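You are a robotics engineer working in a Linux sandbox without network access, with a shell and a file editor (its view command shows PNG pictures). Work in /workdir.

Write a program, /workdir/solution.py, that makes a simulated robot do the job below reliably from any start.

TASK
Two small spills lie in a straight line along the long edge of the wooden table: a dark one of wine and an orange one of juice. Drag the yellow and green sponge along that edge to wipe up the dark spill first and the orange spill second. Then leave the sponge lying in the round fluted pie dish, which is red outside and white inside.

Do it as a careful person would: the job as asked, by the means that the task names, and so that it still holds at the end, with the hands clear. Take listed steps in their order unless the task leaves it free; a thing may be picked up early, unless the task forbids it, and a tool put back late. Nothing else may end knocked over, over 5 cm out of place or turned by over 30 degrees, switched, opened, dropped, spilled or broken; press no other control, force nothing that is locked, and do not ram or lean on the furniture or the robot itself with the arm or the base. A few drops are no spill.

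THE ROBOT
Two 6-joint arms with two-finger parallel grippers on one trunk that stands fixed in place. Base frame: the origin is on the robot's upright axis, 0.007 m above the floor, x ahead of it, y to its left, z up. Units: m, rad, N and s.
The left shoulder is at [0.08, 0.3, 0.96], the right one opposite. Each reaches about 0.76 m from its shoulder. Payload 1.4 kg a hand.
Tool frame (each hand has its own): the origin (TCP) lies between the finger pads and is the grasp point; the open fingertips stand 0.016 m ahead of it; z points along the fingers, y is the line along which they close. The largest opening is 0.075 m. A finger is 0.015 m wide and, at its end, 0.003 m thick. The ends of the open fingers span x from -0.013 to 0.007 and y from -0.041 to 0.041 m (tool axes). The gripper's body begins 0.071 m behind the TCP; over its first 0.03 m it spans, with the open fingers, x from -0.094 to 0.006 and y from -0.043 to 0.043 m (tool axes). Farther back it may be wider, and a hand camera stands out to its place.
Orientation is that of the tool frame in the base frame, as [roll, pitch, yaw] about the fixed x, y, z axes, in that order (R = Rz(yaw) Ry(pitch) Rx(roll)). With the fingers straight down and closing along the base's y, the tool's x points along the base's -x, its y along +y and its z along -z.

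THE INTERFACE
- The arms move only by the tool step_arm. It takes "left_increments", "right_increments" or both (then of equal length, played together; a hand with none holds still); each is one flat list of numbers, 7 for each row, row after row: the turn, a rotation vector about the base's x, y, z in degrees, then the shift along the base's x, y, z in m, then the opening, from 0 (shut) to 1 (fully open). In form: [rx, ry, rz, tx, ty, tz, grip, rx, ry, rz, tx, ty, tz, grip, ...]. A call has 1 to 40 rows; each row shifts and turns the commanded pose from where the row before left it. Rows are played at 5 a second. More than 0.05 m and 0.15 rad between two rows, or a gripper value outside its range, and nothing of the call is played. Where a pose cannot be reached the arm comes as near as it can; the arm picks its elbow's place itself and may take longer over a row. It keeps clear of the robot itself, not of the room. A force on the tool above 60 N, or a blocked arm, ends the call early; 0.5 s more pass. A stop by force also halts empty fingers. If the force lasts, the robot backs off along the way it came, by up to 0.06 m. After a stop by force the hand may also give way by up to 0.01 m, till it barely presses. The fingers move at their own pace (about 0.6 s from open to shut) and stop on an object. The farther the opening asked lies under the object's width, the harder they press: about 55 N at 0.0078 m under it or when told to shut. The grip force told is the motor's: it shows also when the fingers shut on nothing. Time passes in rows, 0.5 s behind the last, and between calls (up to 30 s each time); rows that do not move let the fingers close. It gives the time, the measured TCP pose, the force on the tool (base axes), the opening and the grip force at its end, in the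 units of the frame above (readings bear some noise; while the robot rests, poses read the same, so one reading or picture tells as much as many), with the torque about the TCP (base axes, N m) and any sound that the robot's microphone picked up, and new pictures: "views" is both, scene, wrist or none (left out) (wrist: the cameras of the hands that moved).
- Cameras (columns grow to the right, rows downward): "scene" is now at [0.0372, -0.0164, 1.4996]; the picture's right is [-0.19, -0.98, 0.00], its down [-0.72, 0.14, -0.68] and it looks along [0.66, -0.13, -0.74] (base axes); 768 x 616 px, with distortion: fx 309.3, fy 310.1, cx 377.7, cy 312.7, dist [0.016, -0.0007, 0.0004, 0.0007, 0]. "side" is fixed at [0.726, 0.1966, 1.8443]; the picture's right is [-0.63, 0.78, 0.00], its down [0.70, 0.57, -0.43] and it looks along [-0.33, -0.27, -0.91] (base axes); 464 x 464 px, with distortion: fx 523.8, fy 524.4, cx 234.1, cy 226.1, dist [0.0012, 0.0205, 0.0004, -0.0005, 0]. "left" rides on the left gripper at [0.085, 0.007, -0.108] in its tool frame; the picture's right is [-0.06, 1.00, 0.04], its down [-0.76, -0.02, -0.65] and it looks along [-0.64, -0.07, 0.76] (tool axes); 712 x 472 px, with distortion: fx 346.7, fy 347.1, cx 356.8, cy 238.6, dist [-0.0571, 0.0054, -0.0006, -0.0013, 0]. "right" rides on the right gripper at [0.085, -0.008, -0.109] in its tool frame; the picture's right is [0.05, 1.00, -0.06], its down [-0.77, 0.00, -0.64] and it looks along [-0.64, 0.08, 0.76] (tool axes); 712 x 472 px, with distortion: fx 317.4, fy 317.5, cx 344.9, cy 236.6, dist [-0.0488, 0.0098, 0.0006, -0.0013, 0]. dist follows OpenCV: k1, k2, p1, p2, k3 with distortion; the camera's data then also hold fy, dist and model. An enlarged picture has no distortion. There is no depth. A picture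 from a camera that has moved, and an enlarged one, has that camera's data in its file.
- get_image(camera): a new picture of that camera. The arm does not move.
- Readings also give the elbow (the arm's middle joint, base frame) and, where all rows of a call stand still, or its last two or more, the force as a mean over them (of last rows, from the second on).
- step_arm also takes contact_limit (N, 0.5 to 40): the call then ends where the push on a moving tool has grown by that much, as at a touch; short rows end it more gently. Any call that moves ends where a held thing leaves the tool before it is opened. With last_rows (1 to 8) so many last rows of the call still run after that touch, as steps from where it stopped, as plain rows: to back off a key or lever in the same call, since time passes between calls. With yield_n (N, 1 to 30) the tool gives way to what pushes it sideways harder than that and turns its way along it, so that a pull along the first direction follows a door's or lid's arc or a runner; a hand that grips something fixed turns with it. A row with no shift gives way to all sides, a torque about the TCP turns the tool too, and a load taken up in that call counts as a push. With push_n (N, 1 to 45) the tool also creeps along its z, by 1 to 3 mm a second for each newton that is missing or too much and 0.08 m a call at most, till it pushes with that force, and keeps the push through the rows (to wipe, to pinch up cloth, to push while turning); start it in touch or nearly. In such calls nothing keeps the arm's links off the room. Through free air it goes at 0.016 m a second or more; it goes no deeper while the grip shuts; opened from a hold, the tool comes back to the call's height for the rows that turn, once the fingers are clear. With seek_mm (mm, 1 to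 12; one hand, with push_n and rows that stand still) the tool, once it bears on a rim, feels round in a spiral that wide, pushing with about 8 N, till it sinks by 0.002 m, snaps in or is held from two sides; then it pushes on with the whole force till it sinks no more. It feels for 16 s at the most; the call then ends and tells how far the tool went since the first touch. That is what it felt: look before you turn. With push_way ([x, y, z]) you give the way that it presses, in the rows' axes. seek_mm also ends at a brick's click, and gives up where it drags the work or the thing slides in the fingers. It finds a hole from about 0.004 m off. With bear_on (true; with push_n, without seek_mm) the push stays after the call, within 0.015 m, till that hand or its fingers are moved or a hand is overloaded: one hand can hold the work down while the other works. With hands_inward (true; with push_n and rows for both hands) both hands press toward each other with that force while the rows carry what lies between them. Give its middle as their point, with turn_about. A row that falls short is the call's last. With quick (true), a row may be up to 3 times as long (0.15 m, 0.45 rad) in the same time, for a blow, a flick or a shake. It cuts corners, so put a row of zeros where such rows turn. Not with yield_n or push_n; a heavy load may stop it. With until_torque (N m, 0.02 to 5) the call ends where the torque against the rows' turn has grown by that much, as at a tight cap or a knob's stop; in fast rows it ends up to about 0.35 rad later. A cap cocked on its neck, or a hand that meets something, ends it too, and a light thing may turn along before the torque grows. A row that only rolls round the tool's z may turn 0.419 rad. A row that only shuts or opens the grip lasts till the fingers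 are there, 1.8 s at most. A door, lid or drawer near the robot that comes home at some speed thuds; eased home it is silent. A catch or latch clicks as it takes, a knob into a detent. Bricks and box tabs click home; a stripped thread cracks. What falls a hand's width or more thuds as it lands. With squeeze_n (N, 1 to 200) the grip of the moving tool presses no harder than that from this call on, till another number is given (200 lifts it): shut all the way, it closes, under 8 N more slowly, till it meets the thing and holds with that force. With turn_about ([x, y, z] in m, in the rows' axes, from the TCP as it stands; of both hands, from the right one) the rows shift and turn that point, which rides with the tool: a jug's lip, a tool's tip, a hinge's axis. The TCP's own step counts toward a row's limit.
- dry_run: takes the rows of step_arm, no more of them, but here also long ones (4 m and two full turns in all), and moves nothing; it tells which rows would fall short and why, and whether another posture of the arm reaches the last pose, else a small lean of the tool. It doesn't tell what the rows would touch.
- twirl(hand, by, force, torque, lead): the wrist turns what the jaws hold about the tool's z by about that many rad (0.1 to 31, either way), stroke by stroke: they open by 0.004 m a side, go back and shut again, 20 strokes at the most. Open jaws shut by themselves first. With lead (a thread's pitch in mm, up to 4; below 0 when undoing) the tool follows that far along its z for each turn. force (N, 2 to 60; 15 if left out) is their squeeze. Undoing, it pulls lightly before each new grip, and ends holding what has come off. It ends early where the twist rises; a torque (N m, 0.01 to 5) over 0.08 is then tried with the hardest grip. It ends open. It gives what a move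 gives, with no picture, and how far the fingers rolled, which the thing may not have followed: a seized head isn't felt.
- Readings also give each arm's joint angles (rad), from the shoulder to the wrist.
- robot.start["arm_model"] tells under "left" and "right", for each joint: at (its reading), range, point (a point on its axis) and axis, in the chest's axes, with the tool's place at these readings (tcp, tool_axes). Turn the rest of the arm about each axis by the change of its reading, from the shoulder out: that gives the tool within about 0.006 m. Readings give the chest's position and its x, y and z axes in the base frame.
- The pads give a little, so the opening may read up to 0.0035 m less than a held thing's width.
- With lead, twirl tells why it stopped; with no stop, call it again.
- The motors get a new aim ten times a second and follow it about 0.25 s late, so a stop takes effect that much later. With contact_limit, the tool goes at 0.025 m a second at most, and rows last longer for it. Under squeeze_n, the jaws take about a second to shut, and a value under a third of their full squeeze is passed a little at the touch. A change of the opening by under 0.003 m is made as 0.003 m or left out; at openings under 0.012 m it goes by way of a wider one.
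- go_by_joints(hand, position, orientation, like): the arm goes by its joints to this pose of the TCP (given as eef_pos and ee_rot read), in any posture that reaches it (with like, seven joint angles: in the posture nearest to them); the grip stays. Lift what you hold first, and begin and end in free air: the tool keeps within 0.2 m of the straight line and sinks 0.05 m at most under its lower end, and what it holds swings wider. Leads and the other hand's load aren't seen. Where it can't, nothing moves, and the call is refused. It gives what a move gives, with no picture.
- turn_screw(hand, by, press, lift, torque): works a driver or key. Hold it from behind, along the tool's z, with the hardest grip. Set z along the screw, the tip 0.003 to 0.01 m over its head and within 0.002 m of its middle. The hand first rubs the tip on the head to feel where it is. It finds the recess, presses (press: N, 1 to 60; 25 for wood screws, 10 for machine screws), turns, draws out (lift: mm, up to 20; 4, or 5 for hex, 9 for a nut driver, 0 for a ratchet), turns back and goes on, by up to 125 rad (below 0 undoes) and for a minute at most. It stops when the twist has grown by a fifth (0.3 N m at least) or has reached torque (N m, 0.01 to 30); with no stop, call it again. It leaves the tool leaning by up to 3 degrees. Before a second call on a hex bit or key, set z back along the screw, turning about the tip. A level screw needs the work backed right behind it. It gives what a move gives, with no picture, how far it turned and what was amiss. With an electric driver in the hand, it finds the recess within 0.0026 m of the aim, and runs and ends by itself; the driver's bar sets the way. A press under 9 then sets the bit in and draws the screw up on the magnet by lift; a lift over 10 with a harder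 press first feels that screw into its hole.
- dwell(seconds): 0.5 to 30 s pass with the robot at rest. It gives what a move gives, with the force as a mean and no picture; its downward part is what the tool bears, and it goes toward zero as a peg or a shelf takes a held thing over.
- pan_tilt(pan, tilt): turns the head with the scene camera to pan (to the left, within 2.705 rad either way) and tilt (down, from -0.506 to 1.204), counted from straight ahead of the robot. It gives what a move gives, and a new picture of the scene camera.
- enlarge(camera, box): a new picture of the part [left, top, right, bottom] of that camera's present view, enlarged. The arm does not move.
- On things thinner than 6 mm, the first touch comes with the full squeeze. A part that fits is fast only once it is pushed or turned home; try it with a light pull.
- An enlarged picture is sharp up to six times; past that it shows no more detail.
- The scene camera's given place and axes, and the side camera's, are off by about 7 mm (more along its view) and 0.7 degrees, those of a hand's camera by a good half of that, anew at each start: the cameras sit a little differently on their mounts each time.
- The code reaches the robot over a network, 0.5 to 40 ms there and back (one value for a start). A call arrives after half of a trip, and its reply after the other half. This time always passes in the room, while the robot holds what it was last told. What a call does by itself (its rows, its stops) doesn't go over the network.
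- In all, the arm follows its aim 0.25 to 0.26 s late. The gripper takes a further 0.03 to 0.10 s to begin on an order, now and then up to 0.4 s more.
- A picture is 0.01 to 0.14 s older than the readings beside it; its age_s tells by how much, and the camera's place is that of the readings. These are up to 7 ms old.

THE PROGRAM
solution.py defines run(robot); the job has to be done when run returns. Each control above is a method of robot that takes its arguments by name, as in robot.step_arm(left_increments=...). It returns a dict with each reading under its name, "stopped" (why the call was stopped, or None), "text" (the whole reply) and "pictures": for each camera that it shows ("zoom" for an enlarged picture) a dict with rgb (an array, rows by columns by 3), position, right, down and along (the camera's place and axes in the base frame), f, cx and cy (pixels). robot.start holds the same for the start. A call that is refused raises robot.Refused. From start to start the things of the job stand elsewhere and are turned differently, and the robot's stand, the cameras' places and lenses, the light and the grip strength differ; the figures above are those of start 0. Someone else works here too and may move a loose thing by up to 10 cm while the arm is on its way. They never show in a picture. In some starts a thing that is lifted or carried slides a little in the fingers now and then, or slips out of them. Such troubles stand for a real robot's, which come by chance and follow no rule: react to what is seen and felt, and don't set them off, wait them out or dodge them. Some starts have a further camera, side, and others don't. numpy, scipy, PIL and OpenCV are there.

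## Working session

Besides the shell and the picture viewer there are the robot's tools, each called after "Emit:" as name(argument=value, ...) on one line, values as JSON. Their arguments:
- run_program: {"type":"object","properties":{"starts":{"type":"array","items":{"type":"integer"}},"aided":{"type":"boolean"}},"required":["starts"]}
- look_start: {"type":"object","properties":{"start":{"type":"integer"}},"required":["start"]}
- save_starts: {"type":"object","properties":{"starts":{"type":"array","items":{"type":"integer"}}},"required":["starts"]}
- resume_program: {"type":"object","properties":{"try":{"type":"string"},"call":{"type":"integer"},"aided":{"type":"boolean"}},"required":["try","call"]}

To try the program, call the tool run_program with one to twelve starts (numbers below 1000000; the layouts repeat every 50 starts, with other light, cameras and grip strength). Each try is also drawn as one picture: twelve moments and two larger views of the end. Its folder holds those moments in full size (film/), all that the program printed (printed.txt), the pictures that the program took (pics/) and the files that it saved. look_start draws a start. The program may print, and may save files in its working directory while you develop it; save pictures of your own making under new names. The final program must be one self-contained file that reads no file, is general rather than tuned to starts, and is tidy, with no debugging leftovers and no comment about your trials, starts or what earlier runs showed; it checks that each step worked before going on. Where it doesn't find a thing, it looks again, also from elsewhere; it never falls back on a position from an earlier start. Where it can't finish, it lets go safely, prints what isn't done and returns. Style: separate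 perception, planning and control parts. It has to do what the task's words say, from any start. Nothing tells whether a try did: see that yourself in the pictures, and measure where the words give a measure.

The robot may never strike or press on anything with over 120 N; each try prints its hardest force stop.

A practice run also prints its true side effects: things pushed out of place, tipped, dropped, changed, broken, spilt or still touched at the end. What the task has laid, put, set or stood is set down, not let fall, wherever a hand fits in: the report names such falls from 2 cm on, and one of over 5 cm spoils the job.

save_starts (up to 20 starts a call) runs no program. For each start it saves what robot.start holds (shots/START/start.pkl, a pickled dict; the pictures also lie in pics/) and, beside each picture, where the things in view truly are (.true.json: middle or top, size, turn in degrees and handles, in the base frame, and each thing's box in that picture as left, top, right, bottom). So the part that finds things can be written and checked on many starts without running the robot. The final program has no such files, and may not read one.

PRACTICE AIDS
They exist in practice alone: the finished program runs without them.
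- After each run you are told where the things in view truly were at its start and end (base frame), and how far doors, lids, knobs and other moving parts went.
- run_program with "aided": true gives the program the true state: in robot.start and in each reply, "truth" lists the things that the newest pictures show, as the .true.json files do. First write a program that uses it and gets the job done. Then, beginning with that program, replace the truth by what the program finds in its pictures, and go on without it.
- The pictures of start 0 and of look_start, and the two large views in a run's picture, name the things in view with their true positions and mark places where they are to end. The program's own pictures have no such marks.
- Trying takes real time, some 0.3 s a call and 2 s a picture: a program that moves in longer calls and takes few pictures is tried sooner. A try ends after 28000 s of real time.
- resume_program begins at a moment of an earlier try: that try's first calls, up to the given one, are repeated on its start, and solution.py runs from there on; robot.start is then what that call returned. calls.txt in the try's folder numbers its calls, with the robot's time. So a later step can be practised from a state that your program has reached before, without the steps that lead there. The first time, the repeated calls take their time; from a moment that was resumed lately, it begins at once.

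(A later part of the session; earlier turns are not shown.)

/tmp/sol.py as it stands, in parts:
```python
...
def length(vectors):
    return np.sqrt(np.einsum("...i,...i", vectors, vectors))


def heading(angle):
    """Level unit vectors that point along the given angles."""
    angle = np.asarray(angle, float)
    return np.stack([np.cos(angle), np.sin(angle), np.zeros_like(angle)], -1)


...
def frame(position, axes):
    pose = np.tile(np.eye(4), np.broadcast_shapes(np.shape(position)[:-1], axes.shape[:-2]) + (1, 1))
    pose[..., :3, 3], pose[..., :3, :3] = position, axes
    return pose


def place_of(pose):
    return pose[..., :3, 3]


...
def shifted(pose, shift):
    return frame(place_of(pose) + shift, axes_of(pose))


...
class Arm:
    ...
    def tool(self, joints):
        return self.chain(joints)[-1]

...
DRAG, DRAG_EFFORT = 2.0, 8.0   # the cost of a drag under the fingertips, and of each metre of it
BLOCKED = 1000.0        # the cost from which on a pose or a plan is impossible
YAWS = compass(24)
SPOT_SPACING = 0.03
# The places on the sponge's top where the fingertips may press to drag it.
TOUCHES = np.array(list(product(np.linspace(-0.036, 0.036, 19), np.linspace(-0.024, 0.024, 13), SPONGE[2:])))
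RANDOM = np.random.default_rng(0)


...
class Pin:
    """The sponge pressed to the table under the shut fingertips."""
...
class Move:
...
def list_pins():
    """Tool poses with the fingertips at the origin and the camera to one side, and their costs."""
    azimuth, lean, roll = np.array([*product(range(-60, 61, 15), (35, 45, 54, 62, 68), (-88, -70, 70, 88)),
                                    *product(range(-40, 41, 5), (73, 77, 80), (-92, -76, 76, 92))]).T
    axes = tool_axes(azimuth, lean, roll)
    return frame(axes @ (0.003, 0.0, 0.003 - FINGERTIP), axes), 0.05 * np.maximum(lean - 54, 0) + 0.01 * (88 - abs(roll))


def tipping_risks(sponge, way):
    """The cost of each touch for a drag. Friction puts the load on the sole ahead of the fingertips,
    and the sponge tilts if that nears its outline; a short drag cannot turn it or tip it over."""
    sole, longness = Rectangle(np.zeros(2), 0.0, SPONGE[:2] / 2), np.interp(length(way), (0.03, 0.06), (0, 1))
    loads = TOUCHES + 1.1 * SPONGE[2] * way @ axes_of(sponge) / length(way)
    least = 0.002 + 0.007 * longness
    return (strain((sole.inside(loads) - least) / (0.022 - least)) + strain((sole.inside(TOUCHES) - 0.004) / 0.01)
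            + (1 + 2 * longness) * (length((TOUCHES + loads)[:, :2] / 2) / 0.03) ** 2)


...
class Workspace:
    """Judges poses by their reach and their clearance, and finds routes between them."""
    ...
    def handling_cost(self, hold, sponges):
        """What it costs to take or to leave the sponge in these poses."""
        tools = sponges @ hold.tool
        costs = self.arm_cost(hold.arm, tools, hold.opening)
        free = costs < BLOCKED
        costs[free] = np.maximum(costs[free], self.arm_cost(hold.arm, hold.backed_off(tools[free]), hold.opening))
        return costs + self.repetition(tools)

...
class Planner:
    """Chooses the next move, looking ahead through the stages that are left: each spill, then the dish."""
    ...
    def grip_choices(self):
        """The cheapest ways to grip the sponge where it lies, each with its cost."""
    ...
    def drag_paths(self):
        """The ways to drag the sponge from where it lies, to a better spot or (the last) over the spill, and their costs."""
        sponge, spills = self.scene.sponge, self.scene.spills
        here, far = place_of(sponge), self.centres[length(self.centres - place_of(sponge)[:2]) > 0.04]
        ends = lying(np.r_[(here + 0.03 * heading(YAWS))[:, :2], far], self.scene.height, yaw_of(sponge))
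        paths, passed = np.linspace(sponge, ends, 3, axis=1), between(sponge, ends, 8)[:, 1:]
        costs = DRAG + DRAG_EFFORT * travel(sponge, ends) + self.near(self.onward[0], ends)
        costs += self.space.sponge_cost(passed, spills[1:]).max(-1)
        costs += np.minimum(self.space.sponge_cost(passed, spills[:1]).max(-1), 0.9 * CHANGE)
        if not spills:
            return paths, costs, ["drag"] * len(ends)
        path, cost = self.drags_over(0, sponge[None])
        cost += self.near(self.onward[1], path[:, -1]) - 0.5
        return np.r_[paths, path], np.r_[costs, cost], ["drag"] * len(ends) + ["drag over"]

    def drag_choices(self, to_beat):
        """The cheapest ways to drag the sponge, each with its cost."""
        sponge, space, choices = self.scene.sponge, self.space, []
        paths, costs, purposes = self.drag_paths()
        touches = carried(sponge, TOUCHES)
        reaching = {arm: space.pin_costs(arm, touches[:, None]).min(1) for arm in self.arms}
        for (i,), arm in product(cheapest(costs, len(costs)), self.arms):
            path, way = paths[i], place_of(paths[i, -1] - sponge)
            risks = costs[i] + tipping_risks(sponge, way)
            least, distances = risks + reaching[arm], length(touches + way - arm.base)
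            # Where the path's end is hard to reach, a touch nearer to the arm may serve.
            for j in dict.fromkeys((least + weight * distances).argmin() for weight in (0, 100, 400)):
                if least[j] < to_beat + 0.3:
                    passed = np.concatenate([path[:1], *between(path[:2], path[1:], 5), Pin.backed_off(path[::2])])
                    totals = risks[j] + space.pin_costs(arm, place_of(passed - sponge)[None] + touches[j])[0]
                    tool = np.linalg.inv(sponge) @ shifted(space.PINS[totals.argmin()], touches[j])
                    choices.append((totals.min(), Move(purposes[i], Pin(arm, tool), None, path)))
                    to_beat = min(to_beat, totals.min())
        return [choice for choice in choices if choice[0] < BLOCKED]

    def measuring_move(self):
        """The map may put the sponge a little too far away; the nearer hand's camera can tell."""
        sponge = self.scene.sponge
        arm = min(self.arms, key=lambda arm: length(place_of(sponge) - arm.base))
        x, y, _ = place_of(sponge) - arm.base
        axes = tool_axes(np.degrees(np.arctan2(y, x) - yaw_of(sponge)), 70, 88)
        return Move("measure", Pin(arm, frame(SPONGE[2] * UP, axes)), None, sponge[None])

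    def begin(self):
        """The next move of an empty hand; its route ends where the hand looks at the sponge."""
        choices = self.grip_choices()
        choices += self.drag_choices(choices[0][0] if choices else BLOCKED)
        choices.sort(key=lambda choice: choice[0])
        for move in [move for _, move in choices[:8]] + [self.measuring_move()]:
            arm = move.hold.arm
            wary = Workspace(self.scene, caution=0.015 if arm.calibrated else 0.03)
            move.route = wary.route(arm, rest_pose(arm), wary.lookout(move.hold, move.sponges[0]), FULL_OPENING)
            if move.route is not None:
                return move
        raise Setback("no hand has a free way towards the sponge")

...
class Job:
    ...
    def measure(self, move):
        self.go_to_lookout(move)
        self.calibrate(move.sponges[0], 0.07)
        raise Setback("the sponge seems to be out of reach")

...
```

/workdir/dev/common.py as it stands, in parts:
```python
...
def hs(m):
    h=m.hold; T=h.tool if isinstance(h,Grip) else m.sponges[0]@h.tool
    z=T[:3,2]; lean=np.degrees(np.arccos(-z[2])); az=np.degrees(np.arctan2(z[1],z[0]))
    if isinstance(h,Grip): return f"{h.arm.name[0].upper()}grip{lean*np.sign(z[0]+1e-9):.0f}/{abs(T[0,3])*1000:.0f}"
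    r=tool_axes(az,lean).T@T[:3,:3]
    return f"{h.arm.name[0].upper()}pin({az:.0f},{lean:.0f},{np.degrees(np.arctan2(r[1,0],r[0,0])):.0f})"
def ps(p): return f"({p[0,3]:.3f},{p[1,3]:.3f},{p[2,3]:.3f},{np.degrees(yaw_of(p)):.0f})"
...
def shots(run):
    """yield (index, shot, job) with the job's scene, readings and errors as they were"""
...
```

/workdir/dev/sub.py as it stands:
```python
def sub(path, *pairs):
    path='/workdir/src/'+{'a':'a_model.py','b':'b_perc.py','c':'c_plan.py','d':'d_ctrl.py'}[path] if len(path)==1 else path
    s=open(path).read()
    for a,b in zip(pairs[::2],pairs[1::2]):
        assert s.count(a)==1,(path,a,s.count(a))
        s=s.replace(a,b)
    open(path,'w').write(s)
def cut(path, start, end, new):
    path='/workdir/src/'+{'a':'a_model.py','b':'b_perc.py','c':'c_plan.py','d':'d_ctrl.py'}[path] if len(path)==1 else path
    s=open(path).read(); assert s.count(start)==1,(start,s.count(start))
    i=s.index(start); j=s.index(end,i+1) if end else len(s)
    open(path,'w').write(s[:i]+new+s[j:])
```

View /workdir/m.png

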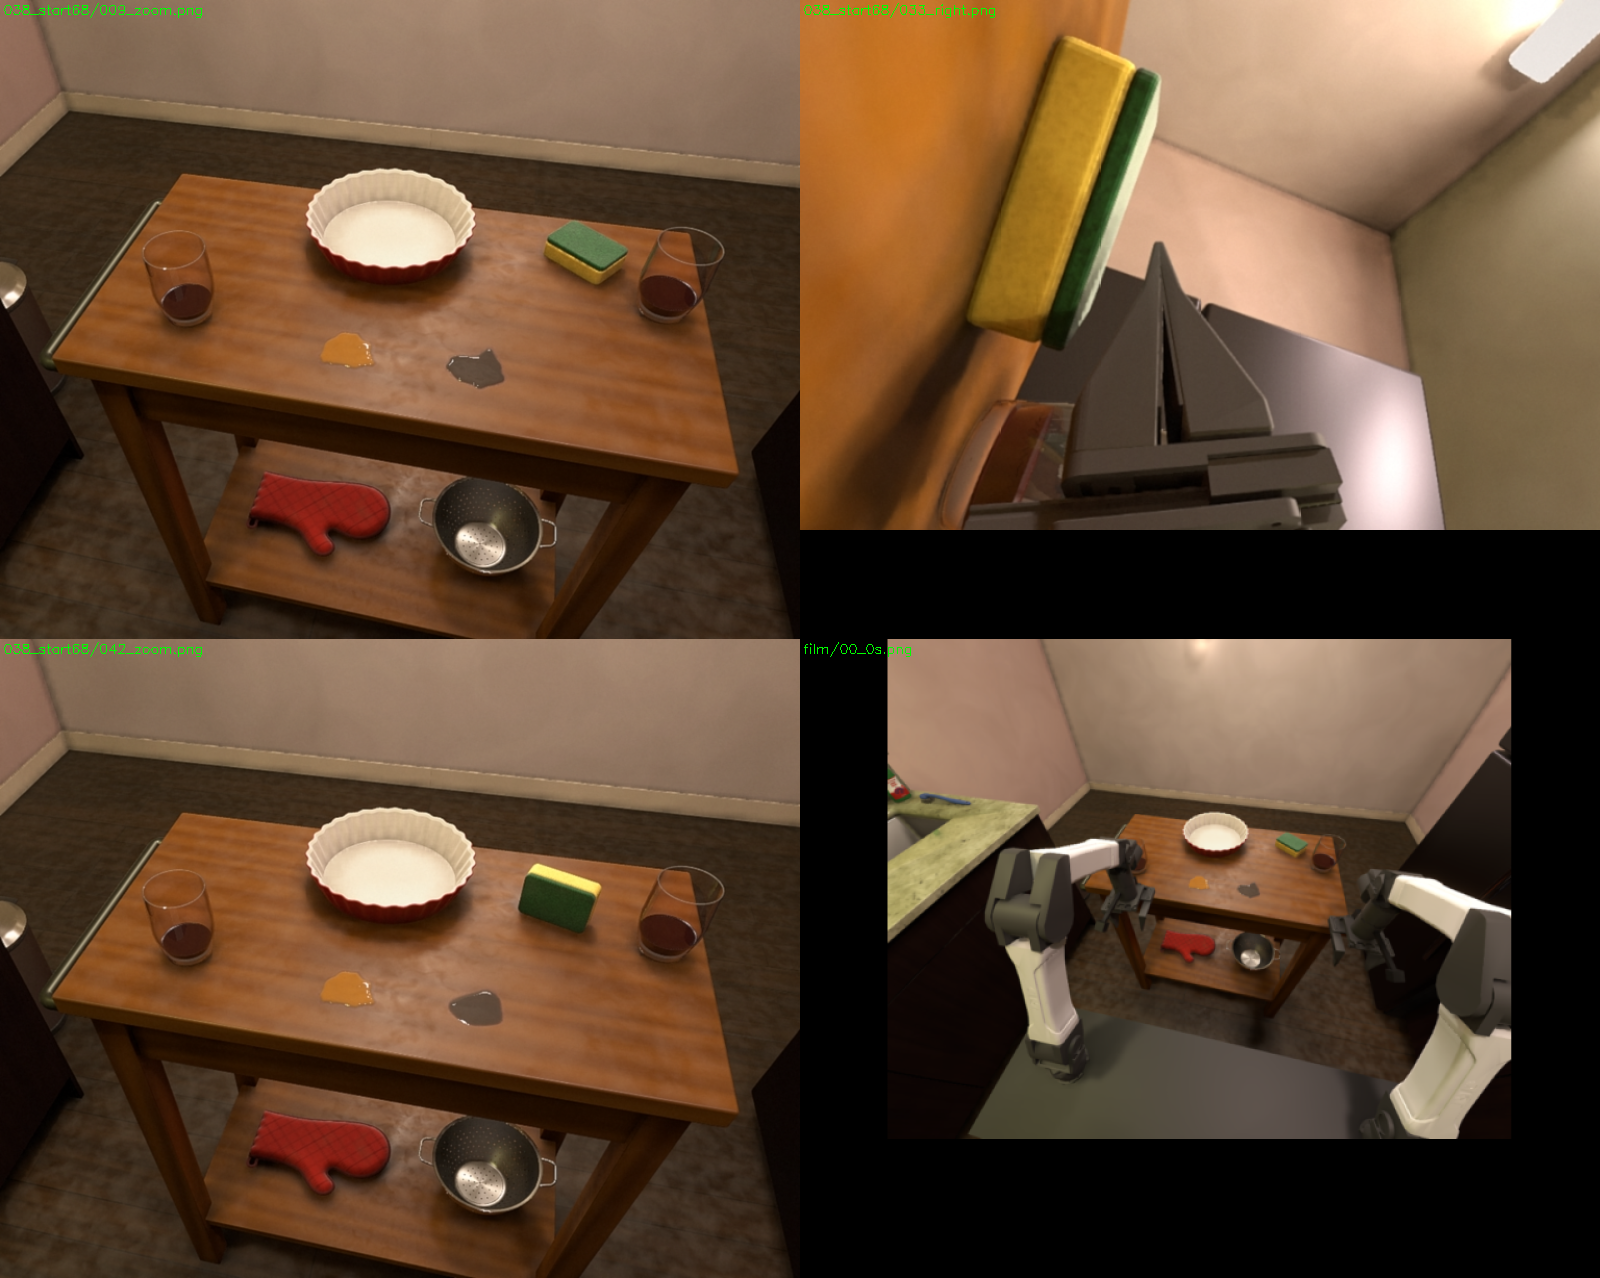

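```bash
cd /workdir && cat dev/g1.py; python dev/g1.py 029 032 034 035 036 038 2>&1 | sort -t, -k2,2n | cut -c1-170
```

```text
import glob,re,sys,numpy as np
np.set_printoptions(linewidth=200,suppress=True,precision=3)
for f in sorted(sum([glob.glob(f'/workdir/runs/{p}_*/log.txt') for p in sys.argv[1:]],[])):
    L=open(f).read().split('\n')
    for i,l in enumerate(L):
        if l.startswith('drag'):
            P=[np.array(list(map(float,m.split(',')))) for m in re.findall(r' \(([-\d.,]+)\)',l.split('via')[0])]
            nxt=next((j for j in range(i+1,len(L)) if L[j].startswith(('drag','take','Setback','The sponge'))),len(L)-1)
            if L[nxt].startswith('Setback'): continue
            sc=[x for x in L[i:nxt] if x.startswith('  scene')][-1]
            got=np.array(list(map(float,re.search(r'\(([-\d.,]+)\)',sc)[1].split(','))))
            k=max(j for j in range(i,nxt) if L[j].startswith('  measured'))
            at=[np.array(list(map(float,re.search(r'at \[(.*?)\]',x)[1].split()))) for x in L[k:nxt] if x.startswith('    t=')]
            w=(P[-1]-P[0])[:2]; d=np.linalg.norm(w); w/=d; n=np.array([-w[1],w[0]])
            print(f.split('/')[-2],l.split(' (')[0].ljust(28),f'len {d*1000:4.0f} dir {np.degrees(np.arctan2(w[1],w[0])):5.0f} along {(got-P[-1])[:2]@w*1000:4.0f} across {(got-P[-1])[:2]@n*1000:4.0f} yaw {(got[3]-P[-1][3]+90)%180-90:4.0f}  tcp-sponge {(at[0]-P[-1][:3])[:2]@w*1000:4.0f} {(at[1]-P[-1][:3])[:2]@w*1000:4.0f} z {at[0][2]}')
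029_start2 drag Rpin(15,35,-88)         len  103 dir   157 along  -11 across    1 yaw    0  tcp-sponge  -30  -30 z 0.941
034_start30 drag Lpin(-0,35,88)          len   30 dir  -165 along  -18 across   -0 yaw   -1  tcp-sponge  -24  -26 z 0.939
036_start6 drag over Rpin(30,35,-88)    len  152 dir   -92 along   -7 across   19 yaw    3  tcp-sponge   -9  -14 z 0.94
029_start12 drag over Rpin(15,45,88)     len  170 dir   -90 along  -11 across    8 yaw   -2  tcp-sponge  -28  -30 z 0.936
029_start8 drag Rpin(-0,45,-88)         len   72 dir  -151 along  -11 across    4 yaw   -2  tcp-sponge  -16  -15 z 0.94
035_start36 drag Lpin(-30,45,88)         len  107 dir   178 along   -5 across    1 yaw   -1  tcp-sponge   -7   -9 z 0.936
038_start106 drag over Rpin(30,45,-88)    len  157 dir   -94 along   -4 across    5 yaw    0  tcp-sponge   -6  -10 z 0.936
038_start124 drag over Rpin(30,45,88)     len  141 dir   101 along   -4 across    4 yaw   -4  tcp-sponge   -8  -11 z 0.938
029_start12 drag over Lpin(-0,54,-88)    len   80 dir   -93 along   -5 across    7 yaw    1  tcp-sponge  -19  -22 z 0.939
029_start12 drag over Lpin(-15,54,-88)   len   79 dir    91 along  -14 across   -4 yaw   -2  tcp-sponge  -28  -29 z 0.935
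029_start12 drag over Rpin(45,54,-70)    len  157 dir   -79 along  -19 across    8 yaw    4  tcp-sponge  -20  -21 z 0.938
029_start7 drag Rpin(15,54,88)          len   92 dir  -174 along    5 across   -5 yaw    1  tcp-sponge  -20  -19 z 0.933
032_start14 drag Rpin(-0,54,-88)         len   94 dir   178 along  -10 across    3 yaw    4  tcp-sponge  -23  -23 z 0.936
032_start16 drag Rpin(-0,54,-88)         len  114 dir   165 along  -10 across   -4 yaw    0  tcp-sponge  -24  -24 z 0.936
032_start19 drag Rpin(-0,54,88)          len  114 dir   177 along   -7 across   -2 yaw   -2  tcp-sponge  -22  -23 z 0.935
032_start22 drag Lpin(-30,54,88)         len   80 dir   148 along   -8 across   -2 yaw    1  tcp-sponge  -12  -13 z 0.936
032_start24 drag Rpin(-0,54,-88)         len  151 dir   145 along  -11 across   -8 yaw    4  tcp-sponge  -26  -27 z 0.933
032_start24 drag over Rpin(60,54,-70)    len  190 dir   -80 along   -9 across    8 yaw    3  tcp-sponge  -13  -16 z 0.933
034_start31 drag Lpin(-30,54,-88)        len  129 dir   -68 along   -2 across    2 yaw    0  tcp-sponge  -34  -35 z 0.936
034_start58 drag Rpin(-15,54,-88)        len   67 dir  -145 along   -9 across    9 yaw    2  tcp-sponge  -15  -18 z 0.935
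034_start67 drag Rpin(-15,54,-88)        len   78 dir   158 along  -11 across    1 yaw    2  tcp-sponge  -17  -18 z 0.935
035_start35 drag Rpin(0,54,88)           len  199 dir   178 along    6 across   -8 yaw   -3  tcp-sponge   -5   -5 z 0.935
035_start80 drag Lpin(-45,54,70)         len  171 dir   -62 along    8 across    2 yaw    0  tcp-sponge  -26  -30 z 0.936
036_start4 drag Rpin(-0,54,88)          len  167 dir   178 along  -15 across    3 yaw   -1  tcp-sponge    1   -1 z 0.929
036_start6 drag over Rpin(45,54,70)     len  230 dir   -82 along    1 across    3 yaw    3  tcp-sponge  -12  -14 z 0.928
036_start74 drag Rpin(0,54,-88)          len  165 dir   144 along   -0 across   -3 yaw    0  tcp-sponge   -3   -5 z 0.933
036_start74 drag over Rpin(60,54,-70)    len  189 dir   -79 along    2 across   13 yaw    4  tcp-sponge   -4   -9 z 0.934
036_start81 drag Lpin(-30,54,-88)        len  157 dir   -72 along    6 across    9 yaw    2  tcp-sponge  -16  -17 z 0.94
038_start124 drag Rpin(0,54,-88)          len  155 dir   -32 along   11 across    8 yaw    2  tcp-sponge  -19  -21 z 0.934
038_start130 drag Lpin(-45,54,70)         len  155 dir   -74 along   11 across   14 yaw    3  tcp-sponge  -27  -31 z 0.937
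038_start52 drag Rpin(-15,54,-88)        len  112 dir   144 along   -1 across    2 yaw    0  tcp-sponge   -5   -6 z 0.936
038_start54 drag Rpin(-0,54,88)          len  173 dir   168 along  -14 across   -7 yaw    0  tcp-sponge    2    0 z 0.928
032_start11 drag Rpin(-0,62,88)          len  114 dir  -179 along   -7 across    3 yaw   -1  tcp-sponge  -17  -19 z 0.933
032_start13 drag Lpin(-45,62,88)         len  116 dir   157 along   -6 across   -7 yaw    1  tcp-sponge  -22  -23 z 0.931
034_start26 drag Rpin(0,62,88)           len  176 dir  -166 along    7 across   -2 yaw    2  tcp-sponge  -16  -16 z 0.933
034_start28 drag Rpin(-15,62,-70)        len  264 dir   150 along  -17 across    6 yaw   -2  tcp-sponge  -23  -24 z 0.934
034_start30 drag Lpin(-15,62,-88)        len  112 dir   132 along   -7 across    4 yaw   -1  tcp-sponge  -19  -20 z 0.932
034_start30 drag Lpin(-30,62,-88)        len   52 dir   -91 along   -8 across    5 yaw    1  tcp-sponge  -22  -26 z 0.935
034_start30 drag Lpin(-30,62,-88)        len   59 dir   -81 along   -1 across    7 yaw    3  tcp-sponge  -27  -29 z 0.935
034_start30 drag Lpin(-60,62,70)         len  161 dir   -70 along    2 across   13 yaw    1  tcp-sponge  -38  -37 z 0.933
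034_start31 drag over Lpin(-45,62,-88)   len  101 dir    96 along  -16 across   -7 yaw    0  tcp-sponge  -19  -21 z 0.933
035_start34 drag Rpin(0,62,-88)          len  162 dir   141 along   -9 across   -3 yaw   -1  tcp-sponge  -16  -18 z 0.932
035_start80 drag Lpin(-15,62,-88)        len  201 dir   143 along   -5 across   -9 yaw    2  tcp-sponge   -8   -7 z 0.93
036_start77 drag Rpin(-45,62,-70)        len  141 dir   136 along   -5 across    6 yaw   -6  tcp-sponge   15   12 z 0.933
036_start81 drag over Lpin(-45,62,-88)   len  120 dir    99 along   -2 across   -9 yaw    0  tcp-sponge   -4   -6 z 0.927
038_start106 drag over Rpin(60,62,88)     len  232 dir   -81 along    2 across   18 yaw   -1  tcp-sponge  -13  -16 z 0.933
038_start130 drag Lpin(-15,62,-88)        len  115 dir   142 along   -5 across    4 yaw    1  tcp-sponge   -4   -4 z 0.931
032_start15 drag Rpin(-15,68,88)         len  203 dir  -177 along   -7 across    4 yaw   -1  tcp-sponge  -10  -11 z 0.93
034_start30 drag over Lpin(-60,68,70)    len   67 dir    95 along  -16 across    9 yaw   -2  tcp-sponge  -13  -16 z 0.93
036_start117 drag Rpin(-15,68,88)         len  243 dir  -179 along    5 across    4 yaw   -1  tcp-sponge    1    2 z 0.933
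036_start77 drag Rpin(-45,68,-88)        len   30 dir    30 along  -22 across   -2 yaw   -1  tcp-sponge  -46  -49 z 0.938
036_start9 drag Lpin(-30,68,-70)        len  245 dir   162 along   -1 across   -8 yaw    0  tcp-sponge    3    1 z 0.932
038_start127 drag Rpin(-45,68,-70)        len   30 dir    46 along  -17 across   -4 yaw    2  tcp-sponge  -25  -30 z 0.937
032_start17 drag Rpin(-15,73,88)         len  275 dir  -174 along   -6 across    4 yaw    0  tcp-sponge  -11  -11 z 0.931
034_start18 drag Rpin(10,73,92)          len  194 dir  -167 along   -6 across    2 yaw   -1  tcp-sponge  -15  -15 z 0.933
034_start27 drag Rpin(-40,73,-76)        len   30 dir    45 along   -5 across   -8 yaw   -3  tcp-sponge  -29  -31 z 0.935
034_start29 drag Rpin(-25,73,-92)        len  173 dir   153 along   -6 across   -5 yaw   -2  tcp-sponge  -13  -13 z 0.939
034_start30 drag over Lpin(-30,73,-92)   len   98 dir    95 along  -18 across    8 yaw   -6  tcp-sponge   -9  -11 z 0.931
034_start30 drag over Lpin(-35,73,-92)   len   75 dir    95 along  -16 across   -1 yaw   -6  tcp-sponge  -21  -23 z 0.935
034_start67 drag Rpin(-20,73,92)         len  242 dir  -174 along  -10 across    3 yaw   -1  tcp-sponge  -12  -13 z 0.932
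035_start80 drag over Lpin(-40,73,-92)   len   98 dir    95 along  -15 across    6 yaw   -3  tcp-sponge   -7   -8 z 0.929
038_start130 drag over Lpin(-40,73,-92)   len  120 dir    96 along   -9 across   -9 yaw   -2  tcp-sponge   -2   -3 z 0.933
034_start18 drag Rpin(-20,77,92)         len   30 dir  -150 along  -15 across   -3 yaw    8  tcp-sponge    9    7 z 0.932
034_start18 drag Rpin(-25,77,92)         len  119 dir   118 along  -15 across   -1 yaw   -3  tcp-sponge    0   -3 z 0.933
038_start118 drag Rpin(-0,77,-92)         len  290 dir   142 along -237 across   -5 yaw   14  tcp-sponge   -1   -3 z 0.929
038_start127 drag Rpin(-40,77,-76)        len  236 dir   145 along  -12 across  -12 yaw   -5  tcp-sponge    5    2 z 0.928
034_start18 drag Rpin(-20,80,76)         len   30 dir   104 along  -19 across   -6 yaw    5  tcp-sponge   18    9 z 0.934
034_start18 drag Rpin(-25,80,76)         len   30 dir  -165 along  -20 across   -5 yaw   12  tcp-sponge   20   20 z 0.928
038_start68 drag Rpin(-0,80,-76)         len   30 dir   104 along  -11 across   -3 yaw  -12  tcp-sponge   -9  -15 z 0.927
```

```bash
cd /workdir && cat dev/all.sh 2>/dev/null || cat all.sh; ls dev; cat dev/p8.py; cat dev/common.py
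```

```text
export OMP_NUM_THREADS=1 OPENBLAS_NUM_THREADS=1
echo "$@" | tr ' ' '\n' | xargs -P 2 -n 2 python p1.py | sort -n
all.sh
cache.pkl
cache.py
common.py
e2.py
e3.py
e4.py
e5.py
ends.py
exp0.py
exp1.py
exp2.py
exp3.py
f1.py
f2.py
g1.py
h1.py
h2.py
h3.py
h4.py
h5.py
k1.py
kin.py
l1.py
lib0.py
mont.py
p1.py
p2.py
p3.py
p4.py
p5.py
p6.py
p7.py
p8.py
sub.py
t1.py
t10.py
t11.py
t12.py
t13.py
t14.py
t15.py
t16.py
t2.py
t3.py
t4.py
t5.py
t6.py
t7.py
t8.py
t9.py
trace.py
v1.py
from common import *
*_,(i,s,J)=shots('/workdir/runs/'+sys.argv[1]); sc=J.scene; sc.tried.clear()
for k in range(6):
    m=Planner(sc,J.grips).begin(); print(m.purpose,hs(m),ps(m.sponges[0]),ps(m.sponges[-1]),place_of(m.hold.tool@frame([-0.003,0,0.013],np.eye(3))),Workspace(sc).handling_cost(m.hold,m.sponges))
    if m.purpose!='drag': break
    sc.sponge=m.sponges[-1]
import glob,pickle,json,sys,time
src=''.join(open(f).read() for f in sorted(glob.glob('/workdir/src/*.py')))
open('/tmp/sol.py','w').write(src); sys.path.insert(0,'/tmp')
from sol import *
import sol
np.set_printoptions(linewidth=200,suppress=True,precision=3)
def mont(ims,cols,w=None,name='/workdir/m.png'):
    if w: ims=[cv2.resize(i,(w,int(i.shape[0]*w/i.shape[1])),interpolation=cv2.INTER_AREA) for i in ims]
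    H=max(i.shape[0] for i in ims); W=max(i.shape[1] for i in ims)
    ims=[np.pad(i,((0,H-i.shape[0]),(0,W-i.shape[1]),(0,0))) for i in ims]
    while len(ims)%cols: ims.append(np.zeros_like(ims[0]))
    cv2.imwrite(name,np.vstack([np.hstack(ims[r:r+cols]) for r in range(0,len(ims),cols)])[:,:,::-1])
def label(im,t,s=0.6):
    im=np.ascontiguousarray(im); cv2.putText(im,str(t),(3,int(28*s)),0,s,(0,255,0),1 if s<0.8 else 2); return im
def sps(s):
    c=np.array(s['corners']);e=[c[1]-c[0]+c[2]-c[3],c[2]-c[1]+c[3]-c[0]];L=[np.linalg.norm(x[:2]) for x in e];k=int(np.argmax(L))
    return np.array(s['centre']), np.arctan2(e[k][1],e[k][0])%np.pi
def dataset(only=None):
    for n in sorted(int(f.split('/')[-1][:-4]) for f in glob.glob('/workdir/data/*.pkl')):
        if not only or n in only: yield n,pickle.load(open(f'/workdir/data/{n}.pkl','rb'))
def truth(d):
    t=d['start_truth']; dish=[x for x in t if x['name']=='pie dish'][0]
    return dict(z=dish['foot_top_z'][0],dish=dish,sponge=sps([x for x in t if x['name']=='sponge'][0]),glasses=np.array([x['centre'][:2] for x in t if x['name']=='wine glass']))
class FakeRobot:
    class Refused(Exception): pass
    def __init__(s,d): s.d=d; s.start=d['scene']
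    def get_image(s,camera): return s.d['scene']
    def pan_tilt(s,**k): print('PAN'); return s.d['scene']
    def enlarge(s,**k): return s.d['table']
def hs(m):
    h=m.hold; T=h.tool if isinstance(h,Grip) else m.sponges[0]@h.tool
    z=T[:3,2]; lean=np.degrees(np.arccos(-z[2])); az=np.degrees(np.arctan2(z[1],z[0]))
    if isinstance(h,Grip): return f"{h.arm.name[0].upper()}grip{lean*np.sign(z[0]+1e-9):.0f}/{abs(T[0,3])*1000:.0f}"
    r=tool_axes(az,lean).T@T[:3,:3]
    return f"{h.arm.name[0].upper()}pin({az:.0f},{lean:.0f},{np.degrees(np.arctan2(r[1,0],r[0,0])):.0f})"
def ps(p): return f"({p[0,3]:.3f},{p[1,3]:.3f},{p[2,3]:.3f},{np.degrees(yaw_of(p)):.0f})"
def loadpic(path):
    d=json.load(open(path+'.json')); d['rgb']=cv2.imread(path+'.png')[:,:,::-1].copy(); return d
def undict(d):
    R=lambda r: r and Rectangle(**r)
    return Scene(d['eye'],R(d['table']),d['height'],d['dish'] and Dish(**d['dish']),d['sponge'],d['glasses'],
        d['spills'] and [Spill(s['name'],R(s['area']),s['colour'],R(s['wet']),s['wipes']) for s in d['spills']],d['tried'])
def shots(run):
    """yield (index, shot, job) with the job's scene, readings and errors as they were"""
    fs=[f[:-4] for f in sorted(glob.glob(run+'/pics/*.png')) if '/000_' not in f]
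    for i,(s,f) in enumerate(zip(pickle.load(open(run+'/shots.pkl','rb')),fs)):
        class F(FakeRobot):
            def __init__(r): r.start=s['reply']
            def get_image(r,camera,f=f): return dict(pictures={camera:loadpic(f)})
            def enlarge(r,f=f,**k): return dict(pictures={'zoom':loadpic(f)})
        J=Job(F()); J.scene=J.eyes.scene=undict(s['scene']); s['file']=f
        for a,e in zip(J.rig.arms,s['errors']): a.error=e
        yield i,s,J
```

```bash
cd /workdir/dev && python - <<'EOF'
from sub import *
sub('c', '''SPOT_SPACING = 0.03
''', '''SPOT_SPACING = 0.03
SHORT_DRAG = 0.03       # too short to turn the sponge much, or to tip it over
FLAT_LEAN = 75          # degrees; beyond it the fingers' flank may bear on the sponge, not their tips
SURE_REACH = 0.75       # beyond it the map is not exact enough to plan with
''',
'''0.05 * np.maximum(lean - 54, 0) + 0.01 * (88 - abs(roll))''',
'''0.05 * np.maximum(lean - 54, 0) + DRAG * (lean > FLAT_LEAN) + 0.01 * (88 - abs(roll))''',
'''np.interp(length(way), (0.03, 0.06), (0, 1))''', '''np.interp(length(way) / SHORT_DRAG, (1, 2), (0, 1))''',
'''(here + 0.03 * heading(YAWS))''', '''(here + SHORT_DRAG * heading(YAWS))''',
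'''                    choices.append((totals.min(), Move(purposes[i], Pin(arm, tool), None, path)))
''', '''                    move = Move(purposes[i], Pin(arm, tool), None, path)
                    if move.purpose == "drag" and -tool[2, 2] < np.cos(np.radians(FLAT_LEAN)):
                        move.sponges = shifted(sponge, np.outer((0, SHORT_DRAG), way / length(way)))
                    choices.append((totals.min(), move))
''',
'''        choices = self.grip_choices()
        choices += self.drag_choices(choices[0][0] if choices else BLOCKED)
        choices.sort(key=lambda choice: choice[0])
        for move in [move for _, move in choices[:8]] + [self.measuring_move()]:
''', '''        measuring, choices = self.measuring_move(), []
        arm = measuring.hold.arm
        if arm.error.any() or length(place_of(self.scene.sponge) - arm.base) < SURE_REACH:
            choices += self.grip_choices()
            choices += self.drag_choices(choices[0][0] if choices else BLOCKED)
            choices.sort(key=lambda choice: choice[0])
        for move in [move for _, move in choices[:8]] + [measuring]:
''')
sub('d', 'the sponge seems to be out of reach', 'the sponge lies at the limit of the arms\' reach')
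EOF
cat > p9.py <<'EOF'
from common import *
for run in sys.argv[1:]:
    L=[(i,s,J) for i,s,J in shots('/workdir/runs/'+run)]
    i,s,J=L[6]; sc=J.scene; sc.tried.clear(); print(run,[a.error for a in J.rig.arms])
    for k in range(7):
        P=Planner(sc,J.grips); m=P.begin(); print(' ',m.purpose,hs(m),ps(m.sponges[0]),ps(m.sponges[-1]),place_of(m.hold.tool@frame([-0.003,0,0.013],np.eye(3))),Workspace(sc).handling_cost(m.hold,m.sponges))
        if m.purpose!='drag': break
        sc.sponge=m.sponges[-1]
EOF
python p9.py 038_start68 038_start118 038_start168 034_start18
```

```text
038_start68 [array([0., 0., 0.]), array([-0.016,  0.011,  0.018])]
  drag Rpin(-5,80,-76) (0.835,-0.165,0.900,53) (0.818,-0.141,0.900,53) [-0.036 -0.016  0.031] [6.325 4.237]
  drag Rpin(-20,77,92) (0.818,-0.141,0.900,53) (0.788,-0.141,0.900,53) [-0.004 -0.012  0.031] [3.889 3.678]
  drag Rpin(-20,73,92) (0.788,-0.141,0.900,53) (0.574,-0.142,0.900,53) [ 0.012 -0.016  0.031] [0.827 0.629 0.69 ]
  take Rgrip42/20 (0.574,-0.142,0.900,53) (0.574,-0.142,0.900,53) [-0.009  0.     0.017] [0.007]
038_start118 [array([0., 0., 0.]), array([-0.007,  0.005,  0.015])]
  drag Rpin(0,80,-76) (0.830,-0.159,0.900,52) (0.804,-0.144,0.900,52) [-0.028 -0.016  0.031] [8.536 4.161]
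  drag Rpin(-25,73,92) (0.804,-0.144,0.900,52) (0.572,-0.129,0.900,52) [-0.012 -0.012  0.031] [2.879 0.674 2.562]
  take Rgrip42/20 (0.572,-0.129,0.900,52) (0.572,-0.129,0.900,52) [-0.009  0.     0.017] [0.011]
038_start168 [array([0., 0., 0.]), array([-0.029, -0.002,  0.015])]
  drag Rpin(-5,80,-76) (0.852,-0.156,0.900,51) (0.835,-0.131,0.900,51) [-0.036 -0.016  0.031] [9.198 4.253]
  drag Rpin(-20,80,76) (0.835,-0.131,0.900,51) (0.805,-0.131,0.900,51) [-0.004 -0.012  0.031] [4.564 4.107]
  drag Rpin(-20,73,92) (0.805,-0.131,0.900,51) (0.627,-0.132,0.900,51) [ 0.012 -0.012  0.031] [0.812 0.621 0.662]
  take Rgrip42/20 (0.627,-0.132,0.900,51) (0.627,-0.132,0.900,51) [-0.009  0.     0.017] [0.096]
034_start18 [array([0., 0., 0.]), array([-0.01 ,  0.01 ,  0.023])]
  drag Rpin(-5,80,-76) (0.829,-0.170,0.900,52) (0.805,-0.152,0.900,52) [-0.032 -0.016  0.031] [7.605 4.185]
  drag Rpin(-25,73,92) (0.805,-0.152,0.900,52) (0.568,-0.143,0.900,52) [-0.012 -0.012  0.031] [2.958 0.67  2.038]
  take Rgrip42/20 (0.568,-0.143,0.900,52) (0.568,-0.143,0.900,52) [-0.009  0.     0.017] [0.009]
```

```bash
cd /workdir && cat src/*.py dev/trace.py > solution.py && python -c "import solution"
```

```text
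(no output)
```

Emit:
run_program(starts=[68,118,168,218,268,177], aided=true)

```text
start 68: the program ran to its end; ended at 259 s after 128 calls; force stops 0; side effects: none; picture: runs/039_start68/film.png
truly, at the start (base frame, m): sponge middle [0.824, -0.159, 0.92]; pie dish middle [0.815, 0.118, 0.928], turned 83.0 degrees; wine glass middle [0.612, 0.353, 0.956], turned 141.0 degrees; wine glass middle [0.738, -0.257, 0.956], turned 136.0 degrees
truly, at the end (base frame, m): sponge middle [0.771, 0.119, 0.928]; pie dish middle [0.815, 0.118, 0.928], turned 83.0 degrees
measure [the sponge lies at the limit of the arms' reach] Rpin(-5,80,-76) Rpin(-25,80,76) Rpin(-20,80,76) Rpin(-25,73,92) Rgrip42/20 wipe:wine aside Lgrip42/20 wipe:juice place

start 118: the program ran to its end; ended at 256 s after 136 calls; force stops 0; side effects: none; picture: runs/039_start118/film.png
truly, at the start (base frame, m): sponge middle [0.824, -0.159, 0.92]; pie dish middle [0.815, 0.118, 0.928], turned 83.0 degrees; wine glass middle [0.612, 0.353, 0.956], turned 141.0 degrees; wine glass middle [0.738, -0.257, 0.956], turned 136.0 degrees
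truly, at the end (base frame, m): sponge middle [0.772, 0.12, 0.928]; pie dish middle [0.815, 0.118, 0.928], turned 83.0 degrees
measure [the sponge lies at the limit of the arms' reach] Rpin(0,80,-76) [the hand has no room at the sponge] Rpin(-5,77,-92) Rpin(-5,80,-76) Rpin(-20,73,92) Rgrip42/20 (stop) wipe:wine (stop) aside Lgrip42/20 (stop) wipe:juice place

start 168: the program ran to its end; ended at 239 s after 120 calls; force stops 0; side effects: none; picture: runs/039_start168/film.png
truly, at the start (base frame, m): sponge middle [0.824, -0.159, 0.92]; pie dish middle [0.815, 0.118, 0.928], turned 83.0 degrees; wine glass middle [0.612, 0.353, 0.956], turned 141.0 degrees; wine glass middle [0.738, -0.257, 0.956], turned 136.0 degrees
truly, at the end (base frame, m): sponge middle [0.77, 0.13, 0.928]; pie dish middle [0.813, 0.121, 0.928], turned 82.0 degrees
measure [the sponge lies at the limit of the arms' reach] Rpin(-5,80,-76) Rpin(-25,80,76) Rpin(-25,73,92) Rgrip42/20 wipe:wine aside Lgrip42/20 wipe:juice place

start 218: the program ran to its end; ended at 312 s after 170 calls; force stops 0; side effects: none; picture: runs/039_start218/film.png
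truly, at the start (base frame, m): sponge middle [0.824, -0.159, 0.92]; pie dish middle [0.815, 0.118, 0.928], turned 83.0 degrees; wine glass middle [0.612, 0.353, 0.956], turned 141.0 degrees; wine glass middle [0.738, -0.257, 0.956], turned 136.0 degrees
truly, at the end (base frame, m): sponge middle [0.773, 0.117, 0.928]; pie dish middle [0.814, 0.118, 0.928], turned 83.0 degrees
measure [the sponge lies at the limit of the arms' reach] Rpin(0,73,-92) [the hand has no room at the sponge] Rpin(0,80,-76) Rpin(0,80,-76) Rpin(-25,73,92) Rgrip42/20 wipe:wine aside Lgrip42/32 wipe:juice aside Lgrip25/20 aside Lgrip25/20 place

start 268: the program ran to its end; ended at 369 s after 184 calls; force stops 0; side effects: none; picture: runs/039_start268/film.png
truly, at the start (base frame, m): sponge middle [0.824, -0.159, 0.92]; pie dish middle [0.815, 0.118, 0.928], turned 83.0 degrees; wine glass middle [0.612, 0.353, 0.956], turned 141.0 degrees; wine glass middle [0.738, -0.257, 0.956], turned 136.0 degrees
truly, at the end (base frame, m): sponge middle [0.773, 0.132, 0.928]; pie dish middle [0.815, 0.119, 0.928], turned 82.0 degrees
measure [the sponge lies at the limit of the arms' reach] Rpin(-5,80,-76) [the hand's camera does not show the sponge where it was] Rpin(-5,80,-76) [the hand's camera does not show the sponge where it was] Rpin(-5,80,-76) Rpin(-25,80,76) [the hand has no room at the sponge] Rpin(-25,80,76) Rpin(-25,77,92) Rpin(-20,77,92) Rpin(-5,73,-92) Rgrip42/20 wipe:wine aside Lgrip42/20 (stop) wipe:juice (stop) (stop) place

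start 177: the program ran to its end; ended at 177 s after 145 calls; force stops 0; side effects: sponge tipped; sponge was laid on the spill, not wiped over it; picture: runs/039_start177/film.png
truly, at the start (base frame, m): sponge middle [0.639, -0.201, 0.919]; pie dish middle [0.649, 0.087, 0.926], turned 159.0 degrees; wine glass middle [0.492, 0.355, 0.955], turned 134.0 degrees; wine glass middle [0.541, -0.26, 0.955], turned 103.0 degrees
truly, at the end (base frame, m): sponge middle [0.637, -0.121, 0.919]; pie dish middle [0.648, 0.09, 0.926], turned 157.0 degrees; wine glass middle [0.492, 0.355, 0.955], turned 134.0 degrees; wine glass middle [0.541, -0.26, 0.955], turned 103.0 degrees
Rpin(-40,73,-92) Lpin(-45,54,88) [the hand's camera does not show the sponge where it was] Rpin(-30,54,-70) [the sponge could not be found] [the sponge could not be found] [the sponge could not be found] [the sponge could not be found] [the sponge could not be found] [the sponge could not be found] [the sponge could not be found] [the sponge could not be found] [the sponge could not be found] [the sponge could not be found] [the sponge could not be found] GIVE UP
```

```bash
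cd /workdir && cut -c1-230 runs/039_start177/log.txt | grep -v "spill visible" | head -64; ls runs/039_start177/pics | grep png | head -24
```

```text
  pic0 get_image left truth [0.639, -0.201, 0.919] 6 top 0.934 NEW pie dish [0.649, 0.087, 0.926] NEW wine glass [0.492, 0.355, 0.955] NEW wine glass [0.541, -0.26, 0.955] 
    t=3.1 left at [0.202 0.503 1.059] err [-1. -2. -1.] rot [-0.4  0.6  0.2] F [-0.2, 0.1, -1.3] w 0.075 0.0
  pic1 get_image right truth [0.639, -0.201, 0.919] 6 top 0.934 
    t=7.0 right at [ 0.203 -0.505  1.06 ] err [0. 0. 0.] rot [-0.   0.5  0.7] F [1.1, -1.4, 3.2] w 0.075 0.0
  pic2 get_image scene truth [0.639, -0.201, 0.919] 6 top 0.934 
  pic3 enlarge scene truth [0.639, -0.201, 0.919] 6 top 0.934 
  scene sponge (0.646,-0.189,0.900,6) dish [0.664 0.098] 0.119 glasses [ 0.548 -0.248] [0.505 0.366] wine [ 0.433 -0.025] wet [0. 0.] [33. 31.] juice [0.452 0.136] wet [0. 0.] [29. 26.]
drag Rpin(-40,73,-92) (0.646,-0.189,0.900,6) (0.590,-0.119,0.900,6) (0.534,-0.048,0.900,6) via (0.203,-0.505,1.060,125) (0.203,-0.505,1.060,125) (0.521,-0.107,1.017,52)
    t=18.9 right at [ 0.52  -0.107  1.021] err [-1. -1.  4.] rot [ 0.7 -0.2 -0. ] F [-3.1, -5.3, 0.3] w 0.075 0.1
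  pic4 enlarge scene truth [0.639, -0.201, 0.919] 6 top 0.934 
  scene sponge (0.646,-0.189,0.900,6) dish [0.665 0.1  ] 0.118 glasses [0.505 0.366] [ 0.548 -0.248] wine [ 0.433 -0.025] wet [0. 0.] [33. 31.] juice [0.452 0.136] wet [0. 0.] [29. 26.]
  pic5 get_image right truth [0.639, -0.201, 0.919] 6 top 0.934 
  measured (0.629,-0.199,0.911,4) expected (0.646,-0.189,0.900,6) error so far [0. 0. 0.]
    t=21.5 right at [ 0.618 -0.2    0.974] err [-2. -1.  4.] rot [-0.4  0.1 -0.3] F [-5.7, -3.0, -0.2] w 0.0 41.6
    t=22.8 right at [ 0.622 -0.199  0.962] err [-2.  0.  8.] rot [-0.1 -0.5 -0.3] F [-3.1, -1.3, 0.6] w 0.0 41.5
    t=23.8 right at [ 0.623 -0.199  0.96 ] err [-1.  1.  9.] rot [-0.1 -0.6 -0.1] F [-1.6, -0.2, 1.9] w 0.0 41.2
    t=24.7 right at [ 0.623 -0.199  0.958] err [-1.  1.  8.] rot [-0.1 -0.6 -0.1] F [0.0, 0.6, 2.2] w 0.0 41.4
  pic6 get_image right truth [0.639, -0.201, 0.919] 6 top 0.934 
  measured (0.648,-0.190,0.896,2) expected (0.646,-0.189,0.900,6) error so far [-0.017 -0.01   0.011]
    t=33.2 right at [ 0.511 -0.049  0.927] err [ 5. -5. 14.] rot [-0.  -2.  -0.2] F [-2.7, -6.2, 1.3] w 0.0 41.1
    t=34.3 right at [ 0.511 -0.051  0.93 ] err [1. 0. 5.] rot [ 0.3 -0.6 -0. ] F [-4.5, -9.3, 0.4] w 0.0 41.5
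    t=35.8 right at [ 0.509 -0.044  0.956] err [  6.   5. -13.] rot [ 1.4 -1.5 -0.2] F [1.8, -2.6, -3.5] w 0.0 41.2
    t=39.9 right at [ 0.216 -0.495  1.052] err [-2. -1. -1.] rot [-0.4 -0.2 -0.1] F [-0.2, 2.0, -4.1] w 0.0 41.7
  pic7 enlarge scene truth [0.612, -0.13, 0.935] 72 top 0.968 
  scene sponge (0.616,-0.115,0.900,70) dish [0.664 0.098] 0.119 glasses [ 0.548 -0.248] [0.505 0.366] wine [ 0.433 -0.025] wet [0. 0.] [33. 31.] juice [0.452 0.136] wet [0. 0.] [29. 26.]
drag Lpin(-45,54,88) (0.616,-0.115,0.900,70) (0.512,-0.104,0.900,70) (0.408,-0.093,0.900,70) via (0.203,0.505,1.060,55) (0.203,0.505,1.060,55) (0.591,-0.018,1.049,46)
    t=52.1 left at [ 0.589 -0.015  1.051] err [-1.  3.  3.] rot [-0.1 -0.3  0.6] F [-5.3, 4.1, -2.4] w 0.075 0.1
  pic8 enlarge scene truth [0.612, -0.13, 0.935] 72 top 0.968 
  scene sponge (0.616,-0.115,0.900,70) dish [0.664 0.098] 0.119 glasses [ 0.546 -0.247] [0.505 0.366] wine [ 0.433 -0.025] wet [0. 0.] [33. 31.] juice [0.452 0.136] wet [0. 0.] [29. 26.]
  pic9 get_image left truth [0.612, -0.13, 0.935] 72 top 0.968 
  measured (0.606,-0.199,0.853,75) expected (0.616,-0.115,0.900,70) error so far [0. 0. 0.]
Setback: the hand's camera does not show the sponge where it was.
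    t=57.7 left at [0.203 0.505 1.059] err [-0.  0. -1.] rot [0.2 0.1 0.3] F [-1.2, -3.7, -4.6] w 0.075 0.0
  pic10 enlarge scene truth [0.612, -0.13, 0.935] 72 top 0.968 
  scene sponge (0.615,-0.115,0.900,70) dish [0.664 0.098] 0.119 glasses [ 0.548 -0.248] [0.505 0.366] wine [ 0.433 -0.025] wet [0. 0.] [33. 31.] juice [0.452 0.136] wet [0. 0.] [29. 26.]
drag Rpin(-30,54,-70) (0.615,-0.115,0.900,70) (0.517,-0.059,0.900,70) (0.419,-0.004,0.900,70) via (0.218,-0.494,1.053,125) (0.518,-0.131,1.050,47) (0.538,-0.158,1.049,48)
    t=67.9 right at [ 0.536 -0.16   1.054] err [-2. -2.  5.] rot [ 0.3 -1.  -0.4] F [-6.1, -1.9, -3.3] w 0.075 0.0
  pic11 enlarge scene truth [0.612, -0.13, 0.935] 72 top 0.968 
  scene sponge (0.615,-0.115,0.900,70) dish [0.664 0.098] 0.119 glasses [0.505 0.366] [ 0.546 -0.249] wine [ 0.433 -0.025] wet [0. 0.] [33. 31.] juice [0.452 0.136] wet [0. 0.] [29. 26.]
    t=70.2 right at [ 0.614 -0.124  0.979] err [-0. -2.  6.] rot [ 0.3 -0.5 -0.4] F [-8.6, -8.1, -2.8] w 0.0 36.8
    t=71.6 right at [ 0.619 -0.125  0.968] err [ 2. -5. 14.] rot [-0.5 -2.2 -1. ] F [4.7, 3.2, 3.9] w 0.0 36.5
    t=72.5 right at [ 0.619 -0.125  0.967] err [ 4. -7. 18.] rot [-0.5 -2.6 -1.2] F [5.7, 1.9, 4.5] w 0.0 36.3
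    t=73.4 right at [ 0.619 -0.124  0.965] err [ 6. -8. 19.] rot [-1.  -3.1 -1.5] F [6.6, 3.0, 3.9] w 0.0 37.0
    t=74.3 right at [ 0.617 -0.123  0.965] err [ 6. -9. 20.] rot [-1.2 -3.  -1.4] F [7.1, 3.5, 3.4] w 0.0 37.0
    t=75.3 right at [ 0.616 -0.123  0.965] err [  5. -10.  20.] rot [-1.2 -3.  -1.4] F [1.0, -0.6, 3.6] w 0.0 36.7
    t=76.2 right at [ 0.616 -0.122  0.965] err [  5. -10.  20.] rot [-1.3 -3.1 -1.5] F [-1.6, -2.2, 2.5] w 0.0 36.6
    t=77.1 right at [ 0.616 -0.122  0.965] err [  5. -10.  20.] rot [-1.3 -3.1 -1.5] F [-1.2, -2.3, 1.4] w 0.0 36.9
    t=78.0 right at [ 0.617 -0.122  0.967] err [  5. -10.  22.] rot [-1.2 -3.2 -1.5] F [-3.4, -4.7, 1.3] w 0.0 36.9
  pic12 get_image right truth [0.614, -0.13, 0.934] 73 top 0.967 
  measured (0.618,-0.102,0.905,63) expected (0.615,-0.115,0.900,70) error so far [-0.015 -0.011  0.007]
    t=88.0 right at [ 0.408 -0.002  0.922] err [ 0. -2.  3.] rot [ 0.5  0.3 -0.1] F [-3.2, -7.6, 0.0] w 0.0 36.8
    t=89.2 right at [ 0.413 -0.005  0.929] err [-3.  1. -0.] rot [0.5 0.2 0. ] F [-5.3, -12.0, -3.5] w 0.0 36.1
    t=90.7 right at [0.428 0.029 0.966] err [5. 3. 2.] rot [ 1.6 -1.5 -0.2] F [-4.5, -11.3, -3.0] w 0.0 35.7
    t=94.8 right at [ 0.213 -0.508  1.047] err [-3. -1. -1.] rot [-0.4  0.1 -0.2] F [-2.2, 3.9, -5.3] w 0.0 37.1
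  pic13 enlarge scene truth [0.637, -0.121, 0.919] 67 top 0.934 NEW pie dish [0.648, 0.09, 0.926] 
  pic14 pan_tilt None truth [0.637, -0.121, 0.919] 67 top 0.934 
  pic15 enlarge scene truth [0.637, -0.121, 0.919] 67 top 0.934 
  pic16 pan_tilt None truth [0.637, -0.121, 0.919] 67 top 0.934 
  pic17 enlarge scene truth [0.637, -0.121, 0.919] 67 top 0.934 
  pic18 pan_tilt None truth [0.637, -0.121, 0.919] 67 top 0.934 
  pic19 enlarge scene truth [0.637, -0.121, 0.919] 67 top 0.934 
  pic20 pan_tilt None truth [0.637, -0.121, 0.919] 67 top 0.934 
  pic21 enlarge scene truth [0.637, -0.121, 0.919] 67 top 0.934 
Setback: the sponge could not be found.
000_left.png
000_right.png
000_scene.png
000_side.png
001_left.png
004_right.png
008_scene.png
009_zoom.png
012_zoom.png
013_right.png
019_right.png
027_zoom.png
030_zoom.png
031_left.png
035_zoom.png
038_zoom.png
049_right.png
058_zoom.png
059_scene.png
060_zoom.png
061_scene.png
062_zoom.png
063_scene.png
064_zoom.png
```

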